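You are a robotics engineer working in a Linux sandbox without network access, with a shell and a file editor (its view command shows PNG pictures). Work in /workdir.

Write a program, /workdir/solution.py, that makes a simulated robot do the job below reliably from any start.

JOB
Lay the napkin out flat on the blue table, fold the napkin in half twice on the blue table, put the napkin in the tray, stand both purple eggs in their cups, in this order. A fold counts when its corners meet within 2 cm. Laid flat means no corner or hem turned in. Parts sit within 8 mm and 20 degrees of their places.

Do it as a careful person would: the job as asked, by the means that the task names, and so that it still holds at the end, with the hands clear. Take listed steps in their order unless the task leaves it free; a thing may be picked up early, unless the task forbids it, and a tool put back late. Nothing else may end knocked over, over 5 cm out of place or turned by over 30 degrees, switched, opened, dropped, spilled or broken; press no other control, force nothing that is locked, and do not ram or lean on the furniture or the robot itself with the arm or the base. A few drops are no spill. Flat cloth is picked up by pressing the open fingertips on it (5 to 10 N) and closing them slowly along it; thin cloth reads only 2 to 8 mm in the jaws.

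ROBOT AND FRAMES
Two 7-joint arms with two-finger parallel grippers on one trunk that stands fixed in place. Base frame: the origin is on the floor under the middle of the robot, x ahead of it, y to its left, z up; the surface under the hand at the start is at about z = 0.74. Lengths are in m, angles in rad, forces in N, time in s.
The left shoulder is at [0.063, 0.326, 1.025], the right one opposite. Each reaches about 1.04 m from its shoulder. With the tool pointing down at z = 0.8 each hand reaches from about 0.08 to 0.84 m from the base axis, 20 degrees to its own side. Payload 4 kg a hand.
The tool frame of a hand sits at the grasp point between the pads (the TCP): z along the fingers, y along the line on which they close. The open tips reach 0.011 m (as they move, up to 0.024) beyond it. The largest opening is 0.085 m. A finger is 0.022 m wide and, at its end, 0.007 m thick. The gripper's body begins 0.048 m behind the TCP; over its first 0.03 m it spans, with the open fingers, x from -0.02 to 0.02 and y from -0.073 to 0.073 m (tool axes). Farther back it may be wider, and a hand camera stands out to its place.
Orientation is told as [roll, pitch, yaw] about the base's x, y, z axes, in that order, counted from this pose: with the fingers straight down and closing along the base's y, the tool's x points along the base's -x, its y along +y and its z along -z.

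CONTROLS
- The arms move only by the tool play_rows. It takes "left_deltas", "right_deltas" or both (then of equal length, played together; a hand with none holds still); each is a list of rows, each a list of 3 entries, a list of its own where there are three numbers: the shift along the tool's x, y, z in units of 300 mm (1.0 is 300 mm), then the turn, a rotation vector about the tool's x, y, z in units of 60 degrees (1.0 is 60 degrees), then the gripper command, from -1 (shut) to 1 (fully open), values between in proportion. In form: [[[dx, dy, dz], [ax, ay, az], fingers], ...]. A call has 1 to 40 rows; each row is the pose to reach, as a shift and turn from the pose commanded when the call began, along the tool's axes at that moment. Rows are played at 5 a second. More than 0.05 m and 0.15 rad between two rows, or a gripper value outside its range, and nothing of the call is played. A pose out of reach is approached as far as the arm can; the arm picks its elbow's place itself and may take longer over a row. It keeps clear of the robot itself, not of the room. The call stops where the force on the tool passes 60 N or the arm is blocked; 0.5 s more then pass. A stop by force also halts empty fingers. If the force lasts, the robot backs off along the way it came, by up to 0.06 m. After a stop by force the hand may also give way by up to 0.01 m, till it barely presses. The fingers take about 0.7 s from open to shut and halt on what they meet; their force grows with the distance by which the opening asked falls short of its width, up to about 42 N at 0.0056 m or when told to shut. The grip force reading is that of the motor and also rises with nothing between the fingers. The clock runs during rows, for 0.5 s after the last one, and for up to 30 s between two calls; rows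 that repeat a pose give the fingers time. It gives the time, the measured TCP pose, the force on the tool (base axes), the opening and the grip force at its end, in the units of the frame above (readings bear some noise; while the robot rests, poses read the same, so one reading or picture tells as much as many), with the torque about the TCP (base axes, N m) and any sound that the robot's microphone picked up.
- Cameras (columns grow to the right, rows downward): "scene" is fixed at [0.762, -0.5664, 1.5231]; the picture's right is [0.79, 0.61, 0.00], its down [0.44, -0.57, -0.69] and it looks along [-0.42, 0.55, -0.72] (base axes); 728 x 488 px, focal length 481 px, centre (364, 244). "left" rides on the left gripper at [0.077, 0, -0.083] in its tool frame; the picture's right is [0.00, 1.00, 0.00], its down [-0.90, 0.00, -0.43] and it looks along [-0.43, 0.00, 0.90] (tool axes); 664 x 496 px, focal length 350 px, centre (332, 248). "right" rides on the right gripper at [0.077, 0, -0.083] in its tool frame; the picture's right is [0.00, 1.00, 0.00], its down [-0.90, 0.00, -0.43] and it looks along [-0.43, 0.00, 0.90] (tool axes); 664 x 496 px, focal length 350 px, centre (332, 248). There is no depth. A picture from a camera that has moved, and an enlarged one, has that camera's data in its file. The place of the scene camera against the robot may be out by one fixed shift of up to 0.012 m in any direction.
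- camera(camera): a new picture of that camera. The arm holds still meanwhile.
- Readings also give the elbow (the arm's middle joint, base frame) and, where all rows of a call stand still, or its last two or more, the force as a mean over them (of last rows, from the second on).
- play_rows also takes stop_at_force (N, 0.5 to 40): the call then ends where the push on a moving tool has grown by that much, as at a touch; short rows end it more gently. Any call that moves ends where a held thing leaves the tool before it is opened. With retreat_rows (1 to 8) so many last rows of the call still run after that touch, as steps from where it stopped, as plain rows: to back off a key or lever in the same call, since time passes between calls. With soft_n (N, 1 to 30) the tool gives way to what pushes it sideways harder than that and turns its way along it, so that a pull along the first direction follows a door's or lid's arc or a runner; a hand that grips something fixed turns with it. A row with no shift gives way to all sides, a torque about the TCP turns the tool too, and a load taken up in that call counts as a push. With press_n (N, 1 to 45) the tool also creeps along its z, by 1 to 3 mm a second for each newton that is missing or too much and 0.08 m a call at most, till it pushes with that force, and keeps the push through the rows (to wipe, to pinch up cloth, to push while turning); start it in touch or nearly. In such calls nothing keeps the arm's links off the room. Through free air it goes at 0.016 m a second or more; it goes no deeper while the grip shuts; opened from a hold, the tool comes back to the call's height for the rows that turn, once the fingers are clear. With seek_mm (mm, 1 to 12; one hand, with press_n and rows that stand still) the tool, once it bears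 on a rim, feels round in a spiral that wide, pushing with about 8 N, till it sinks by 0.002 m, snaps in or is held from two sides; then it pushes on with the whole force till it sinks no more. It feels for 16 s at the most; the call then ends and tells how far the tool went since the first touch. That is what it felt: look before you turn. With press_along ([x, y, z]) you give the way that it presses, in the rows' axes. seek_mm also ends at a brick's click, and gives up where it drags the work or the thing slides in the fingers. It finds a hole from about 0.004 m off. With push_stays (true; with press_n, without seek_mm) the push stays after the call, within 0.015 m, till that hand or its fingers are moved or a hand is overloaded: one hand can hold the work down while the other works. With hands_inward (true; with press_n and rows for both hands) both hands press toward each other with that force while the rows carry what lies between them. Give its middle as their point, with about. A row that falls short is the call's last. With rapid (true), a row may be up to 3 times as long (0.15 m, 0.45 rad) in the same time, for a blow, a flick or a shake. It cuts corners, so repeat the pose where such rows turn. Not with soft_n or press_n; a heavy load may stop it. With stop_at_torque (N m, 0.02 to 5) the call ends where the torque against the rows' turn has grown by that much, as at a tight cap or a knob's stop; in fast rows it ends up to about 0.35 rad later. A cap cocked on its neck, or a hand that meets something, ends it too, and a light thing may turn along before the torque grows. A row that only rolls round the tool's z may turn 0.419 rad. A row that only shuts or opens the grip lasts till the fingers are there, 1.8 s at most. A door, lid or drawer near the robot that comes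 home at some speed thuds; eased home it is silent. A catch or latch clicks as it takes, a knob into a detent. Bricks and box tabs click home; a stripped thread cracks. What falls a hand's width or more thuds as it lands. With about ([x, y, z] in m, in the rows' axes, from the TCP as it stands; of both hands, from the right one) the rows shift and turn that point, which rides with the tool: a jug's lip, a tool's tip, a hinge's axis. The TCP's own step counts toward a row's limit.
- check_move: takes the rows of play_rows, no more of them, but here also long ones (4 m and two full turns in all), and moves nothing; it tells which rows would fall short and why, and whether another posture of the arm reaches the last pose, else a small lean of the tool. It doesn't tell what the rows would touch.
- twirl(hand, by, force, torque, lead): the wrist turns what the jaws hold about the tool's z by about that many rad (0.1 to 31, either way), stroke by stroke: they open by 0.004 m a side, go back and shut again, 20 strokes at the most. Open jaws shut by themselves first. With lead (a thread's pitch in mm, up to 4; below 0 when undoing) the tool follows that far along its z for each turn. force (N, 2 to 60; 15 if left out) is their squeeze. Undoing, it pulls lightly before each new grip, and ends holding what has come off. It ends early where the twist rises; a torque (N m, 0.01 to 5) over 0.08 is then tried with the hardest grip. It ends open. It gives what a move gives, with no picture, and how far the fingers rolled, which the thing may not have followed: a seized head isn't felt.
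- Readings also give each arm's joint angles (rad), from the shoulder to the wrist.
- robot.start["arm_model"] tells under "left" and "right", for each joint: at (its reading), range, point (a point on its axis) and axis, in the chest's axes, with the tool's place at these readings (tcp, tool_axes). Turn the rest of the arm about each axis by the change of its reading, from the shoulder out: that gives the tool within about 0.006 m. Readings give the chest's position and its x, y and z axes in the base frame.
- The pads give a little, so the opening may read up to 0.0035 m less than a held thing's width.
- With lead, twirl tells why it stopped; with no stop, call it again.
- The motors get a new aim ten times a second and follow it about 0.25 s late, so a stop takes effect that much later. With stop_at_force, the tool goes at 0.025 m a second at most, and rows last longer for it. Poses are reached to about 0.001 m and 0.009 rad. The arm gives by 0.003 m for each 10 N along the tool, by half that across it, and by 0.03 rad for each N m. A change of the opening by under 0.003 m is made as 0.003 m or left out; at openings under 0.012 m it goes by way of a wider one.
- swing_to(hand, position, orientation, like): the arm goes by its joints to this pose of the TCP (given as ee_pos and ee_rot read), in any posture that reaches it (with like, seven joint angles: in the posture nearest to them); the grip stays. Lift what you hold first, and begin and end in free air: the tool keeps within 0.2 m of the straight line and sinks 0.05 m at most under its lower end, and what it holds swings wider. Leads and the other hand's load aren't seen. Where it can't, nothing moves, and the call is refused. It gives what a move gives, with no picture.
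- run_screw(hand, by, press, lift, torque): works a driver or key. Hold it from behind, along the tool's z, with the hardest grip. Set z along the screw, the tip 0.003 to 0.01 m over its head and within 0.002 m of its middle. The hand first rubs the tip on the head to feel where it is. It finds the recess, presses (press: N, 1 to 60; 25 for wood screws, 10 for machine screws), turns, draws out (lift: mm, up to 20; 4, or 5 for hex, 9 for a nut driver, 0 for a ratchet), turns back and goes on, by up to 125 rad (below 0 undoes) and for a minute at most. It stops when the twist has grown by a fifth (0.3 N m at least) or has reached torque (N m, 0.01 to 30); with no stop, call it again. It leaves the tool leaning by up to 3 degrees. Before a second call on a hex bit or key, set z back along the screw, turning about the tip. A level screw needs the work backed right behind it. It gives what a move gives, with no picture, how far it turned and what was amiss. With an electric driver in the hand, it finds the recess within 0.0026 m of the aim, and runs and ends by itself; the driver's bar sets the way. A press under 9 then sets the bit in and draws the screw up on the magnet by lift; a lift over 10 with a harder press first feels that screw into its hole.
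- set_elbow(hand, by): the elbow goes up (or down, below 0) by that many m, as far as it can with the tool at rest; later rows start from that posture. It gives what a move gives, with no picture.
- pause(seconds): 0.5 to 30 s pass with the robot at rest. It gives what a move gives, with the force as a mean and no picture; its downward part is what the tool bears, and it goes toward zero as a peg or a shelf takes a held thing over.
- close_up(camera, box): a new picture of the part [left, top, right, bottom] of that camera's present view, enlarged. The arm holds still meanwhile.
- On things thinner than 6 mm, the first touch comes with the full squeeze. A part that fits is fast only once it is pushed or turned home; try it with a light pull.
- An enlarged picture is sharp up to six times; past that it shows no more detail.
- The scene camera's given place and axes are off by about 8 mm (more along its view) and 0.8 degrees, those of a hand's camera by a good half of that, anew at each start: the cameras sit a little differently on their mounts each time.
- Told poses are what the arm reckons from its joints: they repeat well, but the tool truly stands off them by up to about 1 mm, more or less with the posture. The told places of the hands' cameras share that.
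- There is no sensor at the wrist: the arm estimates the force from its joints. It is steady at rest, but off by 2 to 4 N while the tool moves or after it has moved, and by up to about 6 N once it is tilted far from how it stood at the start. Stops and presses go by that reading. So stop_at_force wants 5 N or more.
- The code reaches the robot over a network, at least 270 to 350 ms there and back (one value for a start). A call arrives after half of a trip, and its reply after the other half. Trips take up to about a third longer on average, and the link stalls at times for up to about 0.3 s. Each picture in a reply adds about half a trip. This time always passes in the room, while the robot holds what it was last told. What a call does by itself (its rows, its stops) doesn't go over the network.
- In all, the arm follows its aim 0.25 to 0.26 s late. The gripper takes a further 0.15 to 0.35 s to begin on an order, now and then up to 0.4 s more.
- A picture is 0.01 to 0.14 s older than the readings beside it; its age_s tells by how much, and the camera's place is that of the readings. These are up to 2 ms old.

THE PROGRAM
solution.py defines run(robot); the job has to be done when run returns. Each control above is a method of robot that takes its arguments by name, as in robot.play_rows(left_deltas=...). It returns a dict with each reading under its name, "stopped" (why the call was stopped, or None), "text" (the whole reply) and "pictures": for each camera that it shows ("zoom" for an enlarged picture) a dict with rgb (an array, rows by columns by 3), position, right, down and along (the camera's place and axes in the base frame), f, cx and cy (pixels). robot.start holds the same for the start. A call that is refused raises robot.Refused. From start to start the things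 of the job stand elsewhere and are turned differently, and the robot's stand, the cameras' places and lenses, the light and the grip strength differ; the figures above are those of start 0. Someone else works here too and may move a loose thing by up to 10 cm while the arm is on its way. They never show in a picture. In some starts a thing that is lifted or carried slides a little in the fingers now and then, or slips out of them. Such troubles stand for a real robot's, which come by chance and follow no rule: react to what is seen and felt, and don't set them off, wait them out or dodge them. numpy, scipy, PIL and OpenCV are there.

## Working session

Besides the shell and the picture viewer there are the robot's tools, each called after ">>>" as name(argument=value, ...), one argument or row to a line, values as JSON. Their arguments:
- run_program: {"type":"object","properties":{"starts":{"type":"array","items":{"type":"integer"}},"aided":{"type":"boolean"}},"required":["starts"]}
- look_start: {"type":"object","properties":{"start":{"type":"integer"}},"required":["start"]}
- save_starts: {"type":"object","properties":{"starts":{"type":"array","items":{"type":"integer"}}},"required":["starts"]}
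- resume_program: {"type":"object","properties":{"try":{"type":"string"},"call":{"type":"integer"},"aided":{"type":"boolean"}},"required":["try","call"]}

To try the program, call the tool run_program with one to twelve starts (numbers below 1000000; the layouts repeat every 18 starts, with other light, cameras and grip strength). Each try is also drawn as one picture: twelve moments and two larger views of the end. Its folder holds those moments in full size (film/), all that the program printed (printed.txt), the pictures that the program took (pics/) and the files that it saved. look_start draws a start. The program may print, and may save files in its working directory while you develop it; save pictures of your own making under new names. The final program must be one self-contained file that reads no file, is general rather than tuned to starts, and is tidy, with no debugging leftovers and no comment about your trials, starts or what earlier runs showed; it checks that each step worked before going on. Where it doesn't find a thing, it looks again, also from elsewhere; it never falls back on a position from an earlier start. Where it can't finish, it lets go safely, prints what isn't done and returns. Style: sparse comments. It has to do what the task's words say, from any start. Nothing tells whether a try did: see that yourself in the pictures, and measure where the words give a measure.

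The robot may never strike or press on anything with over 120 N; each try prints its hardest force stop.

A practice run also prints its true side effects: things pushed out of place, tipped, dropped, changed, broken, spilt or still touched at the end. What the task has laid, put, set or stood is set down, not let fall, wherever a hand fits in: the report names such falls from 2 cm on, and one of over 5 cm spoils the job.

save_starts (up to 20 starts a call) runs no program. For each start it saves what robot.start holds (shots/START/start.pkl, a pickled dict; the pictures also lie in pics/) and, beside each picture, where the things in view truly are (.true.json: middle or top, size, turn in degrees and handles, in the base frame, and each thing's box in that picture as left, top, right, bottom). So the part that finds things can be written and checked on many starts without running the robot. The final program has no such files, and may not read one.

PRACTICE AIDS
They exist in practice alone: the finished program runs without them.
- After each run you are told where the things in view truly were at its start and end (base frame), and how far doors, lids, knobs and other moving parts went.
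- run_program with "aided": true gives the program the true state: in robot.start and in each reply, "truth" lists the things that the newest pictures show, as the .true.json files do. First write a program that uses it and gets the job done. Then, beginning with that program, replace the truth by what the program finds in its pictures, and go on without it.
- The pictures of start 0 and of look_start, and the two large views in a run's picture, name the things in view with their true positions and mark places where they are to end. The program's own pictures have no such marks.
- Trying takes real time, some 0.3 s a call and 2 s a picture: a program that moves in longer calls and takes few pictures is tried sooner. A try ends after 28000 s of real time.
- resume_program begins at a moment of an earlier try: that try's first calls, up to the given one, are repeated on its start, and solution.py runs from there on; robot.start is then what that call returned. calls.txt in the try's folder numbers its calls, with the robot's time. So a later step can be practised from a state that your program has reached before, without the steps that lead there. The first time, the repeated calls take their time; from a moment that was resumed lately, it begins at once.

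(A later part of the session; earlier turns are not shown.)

>>> run_program(
  starts=[27,33,39,35,34,26,20,29,28,30,36,37],
  aided=true,
)

```text
start 27: the program ran to its end; ended at 386 s after 128 calls; force stops 1, the hardest at 60 N; side effects: none; picture: runs/080_start27/film.png
truly, at the start (base frame, m): napkin middle [0.484, 0.236, 0.755], its own corners [[0.448, 0.221, 0.741], [0.393, 0.289, 0.745], [0.506, 0.329, 0.741], [0.594, 0.114, 0.741]], 32% lying open; blue table top [0.547, 0.398, 0.74], turned 90.0 degrees; breakfast tray top [0.402, -0.08, 0.745], turned -90.0 degrees; purple egg middle [0.264, -0.277, 0.761], turned 26.0 degrees; purple egg middle [0.595, -0.292, 0.761], turned 42.0 degrees; double egg cup middle [0.525, -0.08, 0.76], turned 90.0 degrees; tray middle [0.402, -0.08, 0.75], turned -90.0 degrees; green iced cake middle [0.367, 0.6, 0.752], turned -175.0 degrees; drying stand middle [0.437, -0.265, 0.747], turned -180.0 degrees; pink cake box right back ear middle [0.488, 0.692, 0.741], turned to 0.0 degrees (shut 90.0, open 0.0); pink cake box right lid wing middle [0.574, 0.702, 0.741], turned to 0.0 degrees (shut 90.0, open 0.0); pink cake box right side middle [0.4, 0.692, 0.741], turned to 0.0 degrees (shut 90.0, open 0.0); pink cake box right front ear middle [0.31, 0.692, 0.741], turned to -0.0 degrees (shut 90.0, open 0.0); pink cake box lid middle [0.572, 0.8, 0.741], turned to -0.0 degrees (shut 90.0, open 0.0); pink cake box back wall middle [0.489, 0.8, 0.741], turned to -0.0 degrees (shut 90.0, open 0.0); pink cake box lid flap middle [0.65, 0.8, 0.741], turned to 0.0 degrees (shut 90.0, open 0.0)
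truly, at the end (base frame, m): napkin middle [0.404, -0.089, 0.748], its own corners [[0.314, 0.002, 0.75], [0.319, -0.001, 0.753], [0.312, -0.024, 0.746], [0.312, -0.024, 0.747]], 26% lying open; blue table top [0.547, 0.398, 0.74], turned 90.0 degrees; breakfast tray top [0.402, -0.08, 0.745], turned -90.0 degrees; purple egg middle [0.264, -0.277, 0.761], turned 26.0 degrees; purple egg middle [0.595, -0.292, 0.761], turned 42.0 degrees; green iced cake middle [0.367, 0.6, 0.752], turned -175.0 degrees; pink cake box right side middle [0.4, 0.692, 0.741], turned to 0.0 degrees (shut 90.0, open 0.0); pink cake box right back ear middle [0.488, 0.692, 0.741], turned to 0.0 degrees (shut 90.0, open 0.0); pink cake box right front ear middle [0.31, 0.692, 0.741], turned to -0.0 degrees (shut 90.0, open 0.0); pink cake box middle [0.4, 0.8, 0.741], turned -90.0 degrees; pink cake box right lid wing middle [0.574, 0.702, 0.741], turned to 0.0 degrees (shut 90.0, open 0.0); pink cake box back wall middle [0.489, 0.8, 0.741], turned to -0.0 degrees (shut 90.0, open 0.0); pink cake box front wall middle [0.312, 0.8, 0.741], turned to -0.0 degrees (shut 90.0, open 0.0); pink cake box wall top middle [0.287, 0.8, 0.741], turned to -0.0 degrees (shut 90.0, open 0.0); pink cake box lid middle [0.572, 0.8, 0.741], turned to -0.0 degrees (shut 90.0, open 0.0); pink cake box inner wall middle [0.263, 0.8, 0.741], turned to 0.0 degrees (shut 90.0, open 0.0)
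truly, parts that move: pink cake box right back ear turns from 90 (shut) to 0 (open) degrees: 0 at the start, 0 to 0 on the way, 0 at the end; pink cake box right lid wing turns from 90 (shut) to 0 (open) degrees: 0 at the start, 0 to 0 on the way, 0 at the end; pink cake box right side turns from 90 (shut) to 0 (open) degrees: 0 at the start, 0 to 0 on the way, 0 at the end; pink cake box right front ear turns from 90 (shut) to 0 (open) degrees: -0 at the start, -0 to -0 on the way, -0 at the end; pink cake box lid turns from 90 (shut) to 0 (open) degrees: -0 at the start, -0 to -0 on the way, -0 at the end; pink cake box back wall turns from 90 (shut) to 0 (open) degrees: -0 at the start, -0 to -0 on the way, -0 at the end; pink cake box lid flap turns from 90 (shut) to 0 (open) degrees: 0 at the start, 0 to 0 on the way, 0 at the end; pink cake box front wall turns from 90 (shut) to 0 (open) degrees: -0 at the start, -0 to -0 on the way, -0 at the end

start 33: the program ran to its end; ended at 371 s after 122 calls; force stops 0; side effects: none; picture: runs/080_start33/film.png
truly, at the start (base frame, m): napkin middle [0.662, 0.328, 0.759], its own corners [[0.63, 0.313, 0.741], [0.563, 0.351, 0.741], [0.654, 0.423, 0.741], [0.798, 0.253, 0.741]], 28% lying open; blue table top [0.697, 0.398, 0.74], turned 90.0 degrees; breakfast tray top [0.552, -0.08, 0.745], turned -90.0 degrees; purple egg middle [0.423, -0.273, 0.761], turned 0.0 degrees; purple egg middle [0.777, -0.271, 0.761], turned 17.0 degrees; green iced cake middle [0.517, 0.6, 0.752], turned -175.0 degrees
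truly, at the end (base frame, m): napkin middle [0.556, -0.092, 0.748], its own corners [[0.459, -0.017, 0.75], [0.452, -0.033, 0.747], [0.451, -0.03, 0.746], [0.456, -0.046, 0.748]], 26% lying open; blue table top [0.697, 0.398, 0.74], turned 90.0 degrees; breakfast tray top [0.552, -0.08, 0.745], turned -90.0 degrees; purple egg middle [0.423, -0.273, 0.761], turned 0.0 degrees; purple egg middle [0.777, -0.271, 0.761], turned 17.0 degrees; pink cake box right front ear middle [0.46, 0.692, 0.741], turned to -0.0 degrees (shut 90.0, open 0.0); green iced cake middle [0.517, 0.6, 0.752], turned -175.0 degrees; pink cake box right side middle [0.55, 0.692, 0.741], turned to 0.0 degrees (shut 90.0, open 0.0); pink cake box inner wall middle [0.413, 0.8, 0.741], turned to 0.0 degrees (shut 90.0, open 0.0); pink cake box wall top middle [0.437, 0.8, 0.741], turned to -0.0 degrees (shut 90.0, open 0.0); pink cake box front wall middle [0.462, 0.8, 0.741], turned to -0.0 degrees (shut 90.0, open 0.0); pink cake box middle [0.55, 0.8, 0.741], turned -90.0 degrees; pink cake box right back ear middle [0.638, 0.692, 0.741], turned to 0.0 degrees (shut 90.0, open 0.0); pink cake box left front ear middle [0.46, 0.908, 0.741], turned to -0.0 degrees (shut 90.0, open 0.0); pink cake box back wall middle [0.639, 0.8, 0.741], turned to -0.0 degrees (shut 90.0, open 0.0); pink cake box left side middle [0.55, 0.908, 0.741], turned to 0.0 degrees (shut 90.0, open 0.0)
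truly, parts that move: pink cake box right back ear turns from 90 (shut) to 0 (open) degrees: 0 at the start, 0 to 0 on the way, 0 at the end; pink cake box right side turns from 90 (shut) to 0 (open) degrees: 0 at the start, 0 to 0 on the way, 0 at the end; pink cake box right lid wing turns from 90 (shut) to 0 (open) degrees: 0 at the start, 0 to 0 on the way, 0 at the end; pink cake box right front ear turns from 90 (shut) to 0 (open) degrees: -0 at the start, -0 to -0 on the way, -0 at the end; pink cake box back wall turns from 90 (shut) to 0 (open) degrees: -0 at the start, -0 to -0 on the way, -0 at the end; pink cake box lid turns from 90 (shut) to 0 (open) degrees: -0 at the start, -0 to -0 on the way, -0 at the end; pink cake box lid flap turns from 90 (shut) to 0 (open) degrees: 0 at the start, 0 to 0 on the way, 0 at the end; pink cake box wall top turns from 90 (shut) to 0 (open) degrees: -0 at the start, -0 to -0 on the way, -0 at the end

start 39: the program ran to its end; ended at 313 s after 109 calls; force stops 0; side effects: none; picture: runs/080_start39/film.png
truly, at the start (base frame, m): napkin middle [0.646, 0.212, 0.756], its own corners [[0.609, 0.199, 0.741], [0.552, 0.261, 0.751], [0.631, 0.321, 0.741], [0.769, 0.108, 0.742]], 32% lying open; blue table top [0.697, 0.348, 0.74], turned 90.0 degrees; breakfast tray top [0.552, -0.13, 0.745], turned -90.0 degrees; purple egg middle [0.442, -0.31, 0.761], turned -150.0 degrees; purple egg middle [0.77, -0.296, 0.761], turned 133.0 degrees
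truly, at the end (base frame, m): napkin middle [0.564, -0.149, 0.749], its own corners [[0.498, -0.027, 0.747], [0.489, -0.078, 0.747], [0.489, -0.078, 0.746], [0.496, -0.036, 0.748]], 27% lying open; blue table top [0.697, 0.348, 0.74], turned 90.0 degrees; breakfast tray top [0.552, -0.13, 0.745], turned -90.0 degrees; purple egg middle [0.442, -0.31, 0.761], turned -150.0 degrees; purple egg middle [0.77, -0.296, 0.761], turned 133.0 degrees; green iced cake middle [0.517, 0.55, 0.752], turned -175.0 degrees; pink cake box right side middle [0.55, 0.642, 0.741], turned to 0.0 degrees (shut 90.0, open 0.0); pink cake box right back ear middle [0.638, 0.642, 0.741], turned to 0.0 degrees (shut 90.0, open 0.0); pink cake box right lid wing middle [0.724, 0.652, 0.741], turned to 0.0 degrees (shut 90.0, open 0.0); pink cake box lid middle [0.722, 0.75, 0.741], turned to -0.0 degrees (shut 90.0, open 0.0)
truly, parts that move: pink cake box right back ear turns from 90 (shut) to 0 (open) degrees: 0 at the start, 0 to 0 on the way, 0 at the end; pink cake box right side turns from 90 (shut) to 0 (open) degrees: 0 at the start, 0 to 0 on the way, 0 at the end; pink cake box right lid wing turns from 90 (shut) to 0 (open) degrees: 0 at the start, 0 to 0 on the way, 0 at the end; pink cake box right front ear turns from 90 (shut) to 0 (open) degrees: -0 at the start, -0 to -0 on the way, -0 at the end; pink cake box lid turns from 90 (shut) to 0 (open) degrees: -0 at the start, -0 to -0 on the way, -0 at the end; pink cake box lid flap turns from 90 (shut) to 0 (open) degrees: 0 at the start, 0 to 0 on the way, 0 at the end

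start 35: the program ran to its end; ended at 265 s after 89 calls; force stops 0; side effects: none; picture: runs/080_start35/film.png
truly, at the start (base frame, m): napkin middle [0.564, 0.164, 0.757], its own corners [[0.535, 0.14, 0.741], [0.455, 0.169, 0.751], [0.535, 0.283, 0.741], [0.733, 0.122, 0.741]], 34% lying open; blue table top [0.697, 0.248, 0.74], turned 90.0 degrees; breakfast tray top [0.552, -0.23, 0.745], turned -90.0 degrees; purple egg middle [0.463, -0.431, 0.761], turned -137.0 degrees; purple egg middle [0.654, -0.402, 0.775], turned 89.0 degrees; tray middle [0.552, -0.23, 0.75], turned -90.0 degrees; green iced cake middle [0.517, 0.45, 0.752], turned -175.0 degrees; drying stand middle [0.62, -0.402, 0.747], turned 179.0 degrees; double egg cup middle [0.675, -0.23, 0.76], turned 90.0 degrees
truly, at the end (base frame, m): napkin middle [0.568, 0.095, 0.741], its own corners [[0.436, -0.024, 0.741], [0.384, 0.258, 0.741], [0.739, 0.266, 0.741], [0.738, -0.078, 0.741]], 94% lying open; blue table top [0.697, 0.248, 0.74], turned 90.0 degrees; breakfast tray top [0.552, -0.23, 0.745], turned -90.0 degrees; purple egg middle [0.463, -0.431, 0.761], turned -137.0 degrees; purple egg middle [0.654, -0.402, 0.775], turned 89.0 degrees; tray middle [0.552, -0.23, 0.75], turned -90.0 degrees; drying stand middle [0.62, -0.402, 0.747], turned 179.0 degrees; double egg cup middle [0.675, -0.23, 0.76], turned 90.0 degrees
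truly, parts that move: pink cake box right front ear turns from 90 (shut) to 0 (open) degrees: -0 at the start, -0 to -0 on the way, -0 at the end; pink cake box right side turns from 90 (shut) to 0 (open) degrees: 0 at the start, 0 to 0 on the way, 0 at the end; pink cake box right back ear turns from 90 (shut) to 0 (open) degrees: 0 at the start, 0 to 0 on the way, 0 at the end; pink cake box right lid wing turns from 90 (shut) to 0 (open) degrees: 0 at the start, 0 to 0 on the way, 0 at the end; pink cake box front wall turns from 90 (shut) to 0 (open) degrees: -0 at the start, -0 to -0 on the way, -0 at the end; pink cake box inner wall turns from 90 (shut) to 0 (open) degrees: 0 at the start, 0 to 0 on the way, 0 at the end

start 34: the program ran to its end; ended at 307 s after 108 calls; force stops 0; side effects: none; picture: runs/080_start34/film.png
truly, at the start (base frame, m): napkin middle [0.508, 0.107, 0.756], its own corners [[0.49, 0.076, 0.74], [0.428, 0.056, 0.745], [0.402, 0.193, 0.741], [0.671, 0.115, 0.742]], 36% lying open; blue table top [0.547, 0.198, 0.74], turned 90.0 degrees; breakfast tray top [0.402, -0.28, 0.745], turned -90.0 degrees; purple egg middle [0.355, -0.54, 0.761], turned -165.0 degrees; purple egg middle [0.527, -0.501, 0.775], turned 89.0 degrees; double egg cup middle [0.525, -0.28, 0.76], turned 90.0 degrees; drying stand middle [0.493, -0.501, 0.747], turned 179.0 degrees; tray middle [0.402, -0.28, 0.75], turned -90.0 degrees; green iced cake middle [0.367, 0.4, 0.752], turned -175.0 degrees
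truly, at the end (base frame, m): napkin middle [0.406, -0.281, 0.749], its own corners [[0.332, -0.197, 0.755], [0.333, -0.183, 0.748], [0.337, -0.184, 0.748], [0.333, -0.185, 0.749]], 25% lying open; blue table top [0.547, 0.198, 0.74], turned 90.0 degrees; breakfast tray top [0.402, -0.28, 0.745], turned -90.0 degrees; purple egg middle [0.355, -0.54, 0.761], turned -165.0 degrees; purple egg middle [0.527, -0.501, 0.775], turned 89.0 degrees; green iced cake middle [0.367, 0.4, 0.752], turned -175.0 degrees; pink cake box right side middle [0.4, 0.492, 0.741], turned to 0.0 degrees (shut 90.0, open 0.0); pink cake box right back ear middle [0.488, 0.492, 0.741], turned to 0.0 degrees (shut 90.0, open 0.0); pink cake box right front ear middle [0.31, 0.492, 0.741], turned to -0.0 degrees (shut 90.0, open 0.0); pink cake box middle [0.4, 0.6, 0.741], turned -90.0 degrees; pink cake box right lid wing middle [0.574, 0.502, 0.741], turned to 0.0 degrees (shut 90.0, open 0.0); pink cake box back wall middle [0.489, 0.6, 0.741], turned to -0.0 degrees (shut 90.0, open 0.0); pink cake box front wall middle [0.312, 0.6, 0.741], turned to -0.0 degrees (shut 90.0, open 0.0); pink cake box wall top middle [0.287, 0.6, 0.741], turned to -0.0 degrees (shut 90.0, open 0.0); pink cake box lid middle [0.572, 0.6, 0.741], turned to -0.0 degrees (shut 90.0, open 0.0); pink cake box inner wall middle [0.263, 0.6, 0.741], turned to 0.0 degrees (shut 90.0, open 0.0)
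truly, parts that move: pink cake box right back ear turns from 90 (shut) to 0 (open) degrees: 0 at the start, 0 to 0 on the way, 0 at the end; pink cake box right side turns from 90 (shut) to 0 (open) degrees: 0 at the start, 0 to 0 on the way, 0 at the end; pink cake box right front ear turns from 90 (shut) to 0 (open) degrees: -0 at the start, -0 to -0 on the way, -0 at the end; pink cake box right lid wing turns from 90 (shut) to 0 (open) degrees: 0 at the start, 0 to 0 on the way, 0 at the end; pink cake box front wall turns from 90 (shut) to 0 (open) degrees: -0 at the start, -0 to -0 on the way, -0 at the end; pink cake box back wall turns from 90 (shut) to 0 (open) degrees: -0 at the start, -0 to -0 on the way, -0 at the end; pink cake box lid turns from 90 (shut) to 0 (open) degrees: -0 at the start, -0 to -0 on the way, -0 at the end; pink cake box inner wall turns from 90 (shut) to 0 (open) degrees: 0 at the start, 0 to 0 on the way, 0 at the end

start 26: the program ran to its end; ended at 288 s after 106 calls; force stops 0; side effects: none; picture: runs/080_start26/film.png
truly, at the start (base frame, m): napkin middle [0.644, 0.104, 0.758], its own corners [[0.614, 0.079, 0.741], [0.556, 0.111, 0.785], [0.623, 0.203, 0.741], [0.796, 0.065, 0.741]], 34% lying open; blue table top [0.647, 0.198, 0.74], turned 90.0 degrees; breakfast tray top [0.502, -0.28, 0.745], turned -90.0 degrees; purple egg middle [0.443, -0.467, 0.775], turned 90.0 degrees; purple egg middle [0.778, -0.415, 0.761], turned 90.0 degrees; green iced cake middle [0.467, 0.4, 0.752], turned -175.0 degrees; drying stand middle [0.477, -0.467, 0.747], turned -180.0 degrees
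truly, at the end (base frame, m): napkin middle [0.507, -0.286, 0.749], its own corners [[0.414, -0.215, 0.753], [0.418, -0.202, 0.747], [0.425, -0.203, 0.748], [0.416, -0.208, 0.755]], 24% lying open; blue table top [0.647, 0.198, 0.74], turned 90.0 degrees; breakfast tray top [0.502, -0.28, 0.745], turned -90.0 degrees; purple egg middle [0.443, -0.467, 0.775], turned 90.0 degrees; purple egg middle [0.778, -0.415, 0.761], turned 90.0 degrees; green iced cake middle [0.467, 0.4, 0.752], turned -175.0 degrees; pink cake box right front ear middle [0.41, 0.492, 0.741], turned to -0.0 degrees (shut 90.0, open 0.0); pink cake box right side middle [0.5, 0.492, 0.741], turned to 0.0 degrees (shut 90.0, open 0.0); pink cake box front wall middle [0.412, 0.6, 0.741], turned to -0.0 degrees (shut 90.0, open 0.0); pink cake box wall top middle [0.387, 0.6, 0.741], turned to -0.0 degrees (shut 90.0, open 0.0); pink cake box inner wall middle [0.362, 0.6, 0.741], turned to 0.0 degrees (shut 90.0, open 0.0); pink cake box middle [0.5, 0.6, 0.741], turned -90.0 degrees; pink cake box right back ear middle [0.588, 0.492, 0.741], turned to 0.0 degrees (shut 90.0, open 0.0); pink cake box back wall middle [0.588, 0.6, 0.741], turned to -0.0 degrees (shut 90.0, open 0.0); pink cake box left front ear middle [0.41, 0.708, 0.741], turned to -0.0 degrees (shut 90.0, open 0.0); pink cake box right lid wing middle [0.674, 0.502, 0.741], turned to 0.0 degrees (shut 90.0, open 0.0)
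truly, parts that move: pink cake box right front ear turns from 90 (shut) to 0 (open) degrees: -0 at the start, -0 to -0 on the way, -0 at the end; pink cake box right side turns from 90 (shut) to 0 (open) degrees: 0 at the start, 0 to 0 on the way, 0 at the end; pink cake box right back ear turns from 90 (shut) to 0 (open) degrees: 0 at the start, 0 to 0 on the way, 0 at the end; pink cake box right lid wing turns from 90 (shut) to 0 (open) degrees: 0 at the start, 0 to 0 on the way, 0 at the end; pink cake box back wall turns from 90 (shut) to 0 (open) degrees: -0 at the start, -0 to -0 on the way, -0 at the end; pink cake box lid turns from 90 (shut) to 0 (open) degrees: -0 at the start, -0 to -0 on the way, -0 at the end; pink cake box lid flap turns from 90 (shut) to 0 (open) degrees: 0 at the start, 0 to 0 on the way, 0 at the end; pink cake box front wall turns from 90 (shut) to 0 (open) degrees: -0 at the start, -0 to -0 on the way, -0 at the end

start 20: the program ran to its end; ended at 261 s after 88 calls; force stops 0; side effects: none; picture: runs/080_start20/film.png
truly, at the start (base frame, m): napkin middle [0.42, 0.152, 0.759], its own corners [[0.364, 0.134, 0.741], [0.317, 0.146, 0.758], [0.375, 0.243, 0.741], [0.597, 0.137, 0.741]], 29% lying open; blue table top [0.547, 0.248, 0.74], turned 90.0 degrees; breakfast tray top [0.402, -0.23, 0.745], turned -90.0 degrees; purple egg middle [0.417, -0.407, 0.775], turned 88.0 degrees; purple egg middle [0.484, -0.41, 0.775], turned 88.0 degrees; double egg cup middle [0.525, -0.23, 0.76], turned 90.0 degrees; tray middle [0.402, -0.23, 0.75], turned -90.0 degrees; drying stand middle [0.451, -0.408, 0.747], turned 178.0 degrees; green iced cake middle [0.367, 0.45, 0.752], turned -175.0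 degrees
truly, at the end (base frame, m): napkin middle [0.402, -0.227, 0.748], its own corners [[0.347, -0.123, 0.747], [0.336, -0.128, 0.749], [0.336, -0.121, 0.746], [0.34, -0.135, 0.753]], 26% lying open; blue table top [0.547, 0.248, 0.74], turned 90.0 degrees; breakfast tray top [0.402, -0.23, 0.745], turned -90.0 degrees; purple egg middle [0.417, -0.407, 0.775], turned 88.0 degrees; purple egg middle [0.484, -0.41, 0.775], turned 88.0 degrees; green iced cake middle [0.367, 0.45, 0.752], turned -175.0 degrees; pink cake box right side middle [0.4, 0.542, 0.741], turned to 0.0 degrees (shut 90.0, open 0.0); pink cake box right back ear middle [0.488, 0.542, 0.741], turned to 0.0 degrees (shut 90.0, open 0.0); pink cake box right front ear middle [0.31, 0.542, 0.741], turned to -0.0 degrees (shut 90.0, open 0.0); pink cake box middle [0.4, 0.65, 0.741], turned -90.0 degrees; pink cake box right lid wing middle [0.574, 0.552, 0.741], turned to 0.0 degrees (shut 90.0, open 0.0); pink cake box back wall middle [0.488, 0.65, 0.741], turned to -0.0 degrees (shut 90.0, open 0.0); pink cake box front wall middle [0.312, 0.65, 0.741], turned to -0.0 degrees (shut 90.0, open 0.0); pink cake box wall top middle [0.287, 0.65, 0.741], turned to -0.0 degrees (shut 90.0, open 0.0); pink cake box lid middle [0.571, 0.65, 0.741], turned to -0.0 degrees (shut 90.0, open 0.0); pink cake box inner wall middle [0.262, 0.65, 0.741], turned to 0.0 degrees (shut 90.0, open 0.0)
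truly, parts that move: pink cake box right back ear turns from 90 (shut) to 0 (open) degrees: 0 at the start, 0 to 0 on the way, 0 at the end; pink cake box right side turns from 90 (shut) to 0 (open) degrees: 0 at the start, 0 to 0 on the way, 0 at the end; pink cake box right front ear turns from 90 (shut) to 0 (open) degrees: -0 at the start, -0 to -0 on the way, -0 at the end; pink cake box right lid wing turns from 90 (shut) to 0 (open) degrees: 0 at the start, 0 to 0 on the way, 0 at the end; pink cake box back wall turns from 90 (shut) to 0 (open) degrees: -0 at the start, -0 to -0 on the way, -0 at the end; pink cake box front wall turns from 90 (shut) to 0 (open) degrees: -0 at the start, -0 to -0 on the way, -0 at the end; pink cake box wall top turns from 90 (shut) to 0 (open) degrees: -0 at the start, -0 to -0 on the way, -0 at the end; pink cake box lid flap turns from 90 (shut) to 0 (open) degrees: 0 at the start, 0 to 0 on the way, 0 at the end

start 29: the program ran to its end; ended at 316 s after 110 calls; force stops 0; side effects: none; picture: runs/080_start29/film.png
truly, at the start (base frame, m): napkin middle [0.651, 0.239, 0.758], its own corners [[0.611, 0.213, 0.74], [0.546, 0.241, 0.747], [0.625, 0.327, 0.741], [0.813, 0.186, 0.741]], 35% lying open; breakfast tray top [0.502, -0.18, 0.745], turned -90.0 degrees; purple egg middle [0.714, -0.316, 0.761], turned 108.0 degrees; purple egg middle [0.354, -0.361, 0.761], turned -4.0 degrees; green iced cake middle [0.467, 0.5, 0.752], turned -175.0 degrees; drying stand middle [0.537, -0.365, 0.747], turned -180.0 degrees
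truly, at the end (base frame, m): napkin middle [0.504, -0.18, 0.749], its own corners [[0.436, -0.076, 0.746], [0.435, -0.09, 0.746], [0.432, -0.092, 0.746], [0.437, -0.08, 0.761]], 26% lying open; blue table top [0.647, 0.298, 0.74], turned 90.0 degrees; breakfast tray top [0.502, -0.18, 0.745], turned -90.0 degrees; purple egg middle [0.714, -0.316, 0.761], turned 108.0 degrees; purple egg middle [0.354, -0.361, 0.761], turned -4.0 degrees; green iced cake middle [0.467, 0.5, 0.752], turned -175.0 degrees; pink cake box right front ear middle [0.41, 0.592, 0.741], turned to -0.0 degrees (shut 90.0, open 0.0); pink cake box right side middle [0.5, 0.592, 0.741], turned to 0.0 degrees (shut 90.0, open 0.0); pink cake box front wall middle [0.412, 0.7, 0.741], turned to -0.0 degrees (shut 90.0, open 0.0); pink cake box wall top middle [0.387, 0.7, 0.741], turned to -0.0 degrees (shut 90.0, open 0.0); pink cake box inner wall middle [0.362, 0.7, 0.741], turned to 0.0 degrees (shut 90.0, open 0.0); pink cake box middle [0.5, 0.7, 0.741], turned -90.0 degrees; pink cake box right back ear middle [0.588, 0.592, 0.741], turned to 0.0 degrees (shut 90.0, open 0.0); pink cake box back wall middle [0.588, 0.7, 0.741], turned to -0.0 degrees (shut 90.0, open 0.0); pink cake box left front ear middle [0.41, 0.808, 0.741], turned to -0.0 degrees (shut 90.0, open 0.0); pink cake box right lid wing middle [0.674, 0.602, 0.741], turned to 0.0 degrees (shut 90.0, open 0.0)
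truly, parts that move: pink cake box right back ear turns from 90 (shut) to 0 (open) degrees: 0 at the start, 0 to 0 on the way, 0 at the end; pink cake box right lid wing turns from 90 (shut) to 0 (open) degrees: 0 at the start, 0 to 0 on the way, 0 at the end; pink cake box right side turns from 90 (shut) to 0 (open) degrees: 0 at the start, 0 to 0 on the way, 0 at the end; pink cake box right front ear turns from 90 (shut) to 0 (open) degrees: -0 at the start, -0 to -0 on the way, -0 at the end; pink cake box lid turns from 90 (shut) to 0 (open) degrees: -0 at the start, -0 to -0 on the way, -0 at the end; pink cake box back wall turns from 90 (shut) to 0 (open) degrees: -0 at the start, -0 to -0 on the way, -0 at the end; pink cake box lid flap turns from 90 (shut) to 0 (open) degrees: 0 at the start, 0 to 0 on the way, 0 at the end; pink cake box front wall turns from 90 (shut) to 0 (open) degrees: -0 at the start, -0 to -0 on the way, -0 at the end

start 28: the program ran to its end; ended at 245 s after 88 calls; force stops 0; side effects: none; picture: runs/080_start28/film.png
truly, at the start (base frame, m): napkin middle [0.544, 0.262, 0.756], its own corners [[0.505, 0.252, 0.741], [0.444, 0.294, 0.748], [0.549, 0.363, 0.741], [0.69, 0.18, 0.743]], 33% lying open; blue table top [0.547, 0.348, 0.74], turned 90.0 degrees; breakfast tray top [0.402, -0.13, 0.745], turned -90.0 degrees; purple egg middle [0.353, -0.31, 0.775], turned 70.0 degrees; purple egg middle [0.65, -0.268, 0.761], turned 25.0 degrees; double egg cup middle [0.525, -0.13, 0.76], turned 90.0 degrees; tray middle [0.402, -0.13, 0.75], turned -90.0 degrees; drying stand middle [0.384, -0.322, 0.747], turned 160.0 degrees; green iced cake middle [0.367, 0.55, 0.752], turned -175.0 degrees
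truly, at the end (base frame, m): napkin middle [0.404, -0.133, 0.75], its own corners [[0.322, -0.04, 0.746], [0.319, -0.053, 0.747], [0.317, -0.051, 0.746], [0.319, -0.055, 0.751]], 25% lying open; blue table top [0.547, 0.348, 0.74], turned 90.0 degrees; breakfast tray top [0.402, -0.13, 0.745], turned -90.0 degrees; purple egg middle [0.353, -0.31, 0.775], turned 70.0 degrees; purple egg middle [0.65, -0.268, 0.761], turned 25.0 degrees; green iced cake middle [0.367, 0.55, 0.752], turned -175.0 degrees; pink cake box right side middle [0.4, 0.642, 0.741], turned to 0.0 degrees (shut 90.0, open 0.0); pink cake box right back ear middle [0.488, 0.642, 0.741], turned to 0.0 degrees (shut 90.0, open 0.0); pink cake box right front ear middle [0.31, 0.642, 0.741], turned to -0.0 degrees (shut 90.0, open 0.0); pink cake box middle [0.4, 0.75, 0.741], turned -90.0 degrees; pink cake box right lid wing middle [0.574, 0.652, 0.741], turned to 0.0 degrees (shut 90.0, open 0.0); pink cake box back wall middle [0.489, 0.75, 0.741], turned to -0.0 degrees (shut 90.0, open 0.0); pink cake box front wall middle [0.312, 0.75, 0.741], turned to -0.0 degrees (shut 90.0, open 0.0); pink cake box wall top middle [0.287, 0.75, 0.741], turned to -0.0 degrees (shut 90.0, open 0.0); pink cake box lid middle [0.572, 0.75, 0.741], turned to -0.0 degrees (shut 90.0, open 0.0); pink cake box inner wall middle [0.263, 0.75, 0.741], turned to 0.0 degrees (shut 90.0, open 0.0)
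truly, parts that move: pink cake box right back ear turns from 90 (shut) to 0 (open) degrees: 0 at the start, 0 to 0 on the way, 0 at the end; pink cake box right lid wing turns from 90 (shut) to 0 (open) degrees: 0 at the start, 0 to 0 on the way, 0 at the end; pink cake box right side turns from 90 (shut) to 0 (open) degrees: 0 at the start, 0 to 0 on the way, 0 at the end; pink cake box right front ear turns from 90 (shut) to 0 (open) degrees: -0 at the start, -0 to -0 on the way, -0 at the end; pink cake box lid turns from 90 (shut) to 0 (open) degrees: -0 at the start, -0 to -0 on the way, -0 at the end; pink cake box back wall turns from 90 (shut) to 0 (open) degrees: -0 at the start, -0 to -0 on the way, -0 at the end; pink cake box lid flap turns from 90 (shut) to 0 (open) degrees: 0 at the start, 0 to 0 on the way, 0 at the end; pink cake box front wall turns from 90 (shut) to 0 (open) degrees: -0 at the start, -0 to -0 on the way, -0 at the end

start 30: the program ran to its end; ended at 393 s after 138 calls; force stops 0; side effects: none; picture: runs/080_start30/film.png
truly, at the start (base frame, m): napkin middle [0.517, 0.199, 0.758], its own corners [[0.492, 0.151, 0.741], [0.405, 0.19, 0.751], [0.485, 0.29, 0.74], [0.679, 0.183, 0.741]], 30% lying open; blue table top [0.547, 0.298, 0.74], turned 90.0 degrees; breakfast tray top [0.402, -0.18, 0.745], turned -90.0 degrees; purple egg middle [0.627, -0.377, 0.761], turned 65.0 degrees; purple egg middle [0.32, -0.406, 0.761], turned -14.0 degrees; double egg cup middle [0.525, -0.18, 0.76], turned 90.0 degrees; tray middle [0.402, -0.18, 0.75], turned -90.0 degrees; drying stand middle [0.437, -0.365, 0.747], turned -180.0 degrees; green iced cake middle [0.367, 0.5, 0.752], turned -175.0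 degrees; pink cake box right back ear middle [0.488, 0.592, 0.741], turned to 0.0 degrees (shut 90.0, open 0.0); pink cake box right side middle [0.4, 0.592, 0.741], turned to 0.0 degrees (shut 90.0, open 0.0); pink cake box right lid wing middle [0.574, 0.602, 0.741], turned to 0.0 degrees (shut 90.0, open 0.0)
truly, at the end (base frame, m): napkin middle [0.409, -0.177, 0.749], its own corners [[0.326, -0.095, 0.753], [0.329, -0.087, 0.746], [0.331, -0.09, 0.747], [0.327, -0.091, 0.75]], 25% lying open; blue table top [0.547, 0.298, 0.74], turned 90.0 degrees; breakfast tray top [0.402, -0.18, 0.745], turned -90.0 degrees; purple egg middle [0.627, -0.377, 0.761], turned 65.0 degrees; purple egg middle [0.32, -0.406, 0.761], turned -14.0 degrees; green iced cake middle [0.367, 0.5, 0.752], turned -175.0 degrees; pink cake box right side middle [0.4, 0.592, 0.741], turned to 0.0 degrees (shut 90.0, open 0.0); pink cake box right back ear middle [0.488, 0.592, 0.741], turned to 0.0 degrees (shut 90.0, open 0.0); pink cake box right front ear middle [0.31, 0.592, 0.741], turned to -0.0 degrees (shut 90.0, open 0.0); pink cake box right lid wing middle [0.574, 0.602, 0.741], turned to 0.0 degrees (shut 90.0, open 0.0); pink cake box lid middle [0.571, 0.7, 0.741], turned to -0.0 degrees (shut 90.0, open 0.0); pink cake box inner wall middle [0.262, 0.7, 0.741], turned to 0.0 degrees (shut 90.0, open 0.0); pink cake box lid flap middle [0.65, 0.7, 0.741], turned to 0.0 degrees (shut 90.0, open 0.0); leaflet middle [0.79, 0.7, 0.873], turned -90.0 degrees
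truly, parts that move: pink cake box right back ear turns from 90 (shut) to 0 (open) degrees: 0 at the start, 0 to 0 on the way, 0 at the end; pink cake box right side turns from 90 (shut) to 0 (open) degrees: 0 at the start, 0 to 0 on the way, 0 at the end; pink cake box right lid wing turns from 90 (shut) to 0 (open) degrees: 0 at the start, 0 to 0 on the way, 0 at the end; pink cake box right front ear turns from 90 (shut) to 0 (open) degrees: -0 at the start, -0 to -0 on the way, -0 at the end; pink cake box lid turns from 90 (shut) to 0 (open) degrees: -0 at the start, -0 to -0 on the way, -0 at the end; pink cake box lid flap turns from 90 (shut) to 0 (open) degrees: 0 at the start, 0 to 0 on the way, 0 at the end; pink cake box inner wall turns from 90 (shut) to 0 (open) degrees: 0 at the start, 0 to 0 on the way, 0 at the end

start 36: the program ran to its end; ended at 250 s after 88 calls; force stops 0; side effects: none; picture: runs/080_start36/film.png
truly, at the start (base frame, m): napkin middle [0.569, 0.157, 0.756], its own corners [[0.532, 0.149, 0.741], [0.465, 0.186, 0.754], [0.565, 0.277, 0.741], [0.7, 0.075, 0.741]], 31% lying open; blue table top [0.597, 0.298, 0.74], turned 90.0 degrees; breakfast tray top [0.452, -0.18, 0.745], turned -90.0 degrees; purple egg middle [0.382, -0.395, 0.775], turned 90.0 degrees; purple egg middle [0.45, -0.395, 0.775], turned 90.0 degrees; double egg cup middle [0.575, -0.18, 0.76], turned 90.0 degrees; tray middle [0.452, -0.18, 0.75], turned -90.0 degrees; drying stand middle [0.416, -0.395, 0.747], turned 180.0 degrees; green iced cake middle [0.417, 0.5, 0.752], turned -175.0 degrees
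truly, at the end (base frame, m): napkin middle [0.453, -0.186, 0.749], its own corners [[0.392, -0.072, 0.749], [0.386, -0.101, 0.747], [0.386, -0.095, 0.746], [0.391, -0.082, 0.748]], 27% lying open; blue table top [0.597, 0.298, 0.74], turned 90.0 degrees; breakfast tray top [0.451, -0.183, 0.745], turned -91.0 degrees; purple egg middle [0.382, -0.395, 0.775], turned 90.0 degrees; purple egg middle [0.45, -0.395, 0.775], turned 90.0 degrees; green iced cake middle [0.417, 0.5, 0.752], turned -175.0 degrees; pink cake box right side middle [0.45, 0.592, 0.741], turned to 0.0 degrees (shut 90.0, open 0.0); pink cake box right front ear middle [0.36, 0.592, 0.741], turned to -0.0 degrees (shut 90.0, open 0.0); pink cake box right back ear middle [0.538, 0.592, 0.741], turned to 0.0 degrees (shut 90.0, open 0.0); pink cake box middle [0.45, 0.7, 0.741], turned -90.0 degrees; pink cake box front wall middle [0.362, 0.7, 0.741], turned to -0.0 degrees (shut 90.0, open 0.0); pink cake box wall top middle [0.337, 0.7, 0.741], turned to -0.0 degrees (shut 90.0, open 0.0); pink cake box inner wall middle [0.312, 0.7, 0.741], turned to 0.0 degrees (shut 90.0, open 0.0); pink cake box back wall middle [0.538, 0.7, 0.741], turned to -0.0 degrees (shut 90.0, open 0.0); pink cake box right lid wing middle [0.624, 0.602, 0.741], turned to 0.0 degrees (shut 90.0, open 0.0); pink cake box lid middle [0.621, 0.7, 0.741], turned to -0.0 degrees (shut 90.0, open 0.0)
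truly, parts that move: pink cake box right side turns from 90 (shut) to 0 (open) degrees: 0 at the start, 0 to 0 on the way, 0 at the end; pink cake box right back ear turns from 90 (shut) to 0 (open) degrees: 0 at the start, 0 to 0 on the way, 0 at the end; pink cake box right lid wing turns from 90 (shut) to 0 (open) degrees: 0 at the start, 0 to 0 on the way, 0 at the end; pink cake box right front ear turns from 90 (shut) to 0 (open) degrees: -0 at the start, -0 to -0 on the way, -0 at the end; pink cake box back wall turns from 90 (shut) to 0 (open) degrees: -0 at the start, -0 to -0 on the way, -0 at the end; pink cake box lid turns from 90 (shut) to 0 (open) degrees: -0 at the start, -0 to -0 on the way, -0 at the end; pink cake box lid flap turns from 90 (shut) to 0 (open) degrees: 0 at the start, 0 to 0 on the way, 0 at the end; pink cake box left side turns from 90 (shut) to 0 (open) degrees: 0 at the start, 0 to 0 on the way, 0 at the end

start 37: the program ran to its end; ended at 264 s after 88 calls; force stops 0; side effects: none; picture: runs/080_start37/film.png
truly, at the start (base frame, m): napkin middle [0.592, 0.152, 0.757], its own corners [[0.576, 0.114, 0.741], [0.488, 0.175, 0.751], [0.522, 0.257, 0.741], [0.732, 0.102, 0.741]], 31% lying open; blue table top [0.597, 0.248, 0.74], turned 90.0 degrees; breakfast tray top [0.452, -0.23, 0.745], turned -90.0 degrees; purple egg middle [0.346, -0.41, 0.761], turned 173.0 degrees; purple egg middle [0.666, -0.392, 0.761], turned 59.0 degrees; drying stand middle [0.487, -0.415, 0.747], turned -180.0 degrees; green iced cake middle [0.417, 0.45, 0.752], turned -175.0 degrees
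truly, at the end (base frame, m): napkin middle [0.452, -0.225, 0.748], its own corners [[0.392, -0.122, 0.747], [0.389, -0.123, 0.747], [0.388, -0.122, 0.746], [0.389, -0.132, 0.751]], 26% lying open; blue table top [0.597, 0.248, 0.74], turned 90.0 degrees; breakfast tray top [0.452, -0.23, 0.745], turned -90.0 degrees; purple egg middle [0.346, -0.41, 0.761], turned 173.0 degrees; purple egg middle [0.666, -0.392, 0.761], turned 59.0 degrees; green iced cake middle [0.417, 0.45, 0.752], turned -175.0 degrees; pink cake box right side middle [0.45, 0.542, 0.741], turned to 0.0 degrees (shut 90.0, open 0.0); pink cake box right front ear middle [0.36, 0.542, 0.741], turned to -0.0 degrees (shut 90.0, open 0.0); pink cake box right back ear middle [0.538, 0.542, 0.741], turned to 0.0 degrees (shut 90.0, open 0.0); pink cake box middle [0.45, 0.65, 0.741], turned -90.0 degrees; pink cake box front wall middle [0.362, 0.65, 0.741], turned to -0.0 degrees (shut 90.0, open 0.0); pink cake box wall top middle [0.337, 0.65, 0.741], turned to -0.0 degrees (shut 90.0, open 0.0); pink cake box inner wall middle [0.312, 0.65, 0.741], turned to 0.0 degrees (shut 90.0, open 0.0); pink cake box back wall middle [0.538, 0.65, 0.741], turned to -0.0 degrees (shut 90.0, open 0.0); pink cake box right lid wing middle [0.624, 0.552, 0.741], turned to 0.0 degrees (shut 90.0, open 0.0); pink cake box lid middle [0.621, 0.65, 0.741], turned to -0.0 degrees (shut 90.0, open 0.0)
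truly, parts that move: pink cake box right side turns from 90 (shut) to 0 (open) degrees: 0 at the start, 0 to 0 on the way, 0 at the end; pink cake box right back ear turns from 90 (shut) to 0 (open) degrees: 0 at the start, 0 to 0 on the way, 0 at the end; pink cake box right front ear turns from 90 (shut) to 0 (open) degrees: -0 at the start, -0 to -0 on the way, -0 at the end; pink cake box right lid wing turns from 90 (shut) to 0 (open) degrees: 0 at the start, 0 to 0 on the way, 0 at the end; pink cake box back wall turns from 90 (shut) to 0 (open) degrees: -0 at the start, -0 to -0 on the way, -0 at the end; pink cake box lid turns from 90 (shut) to 0 (open) degrees: -0 at the start, -0 to -0 on the way, -0 at the end; pink cake box front wall turns from 90 (shut) to 0 (open) degrees: -0 at the start, -0 to -0 on the way, -0 at the end; pink cake box lid flap turns from 90 (shut) to 0 (open) degrees: 0 at the start, 0 to 0 on the way, 0 at the end
```

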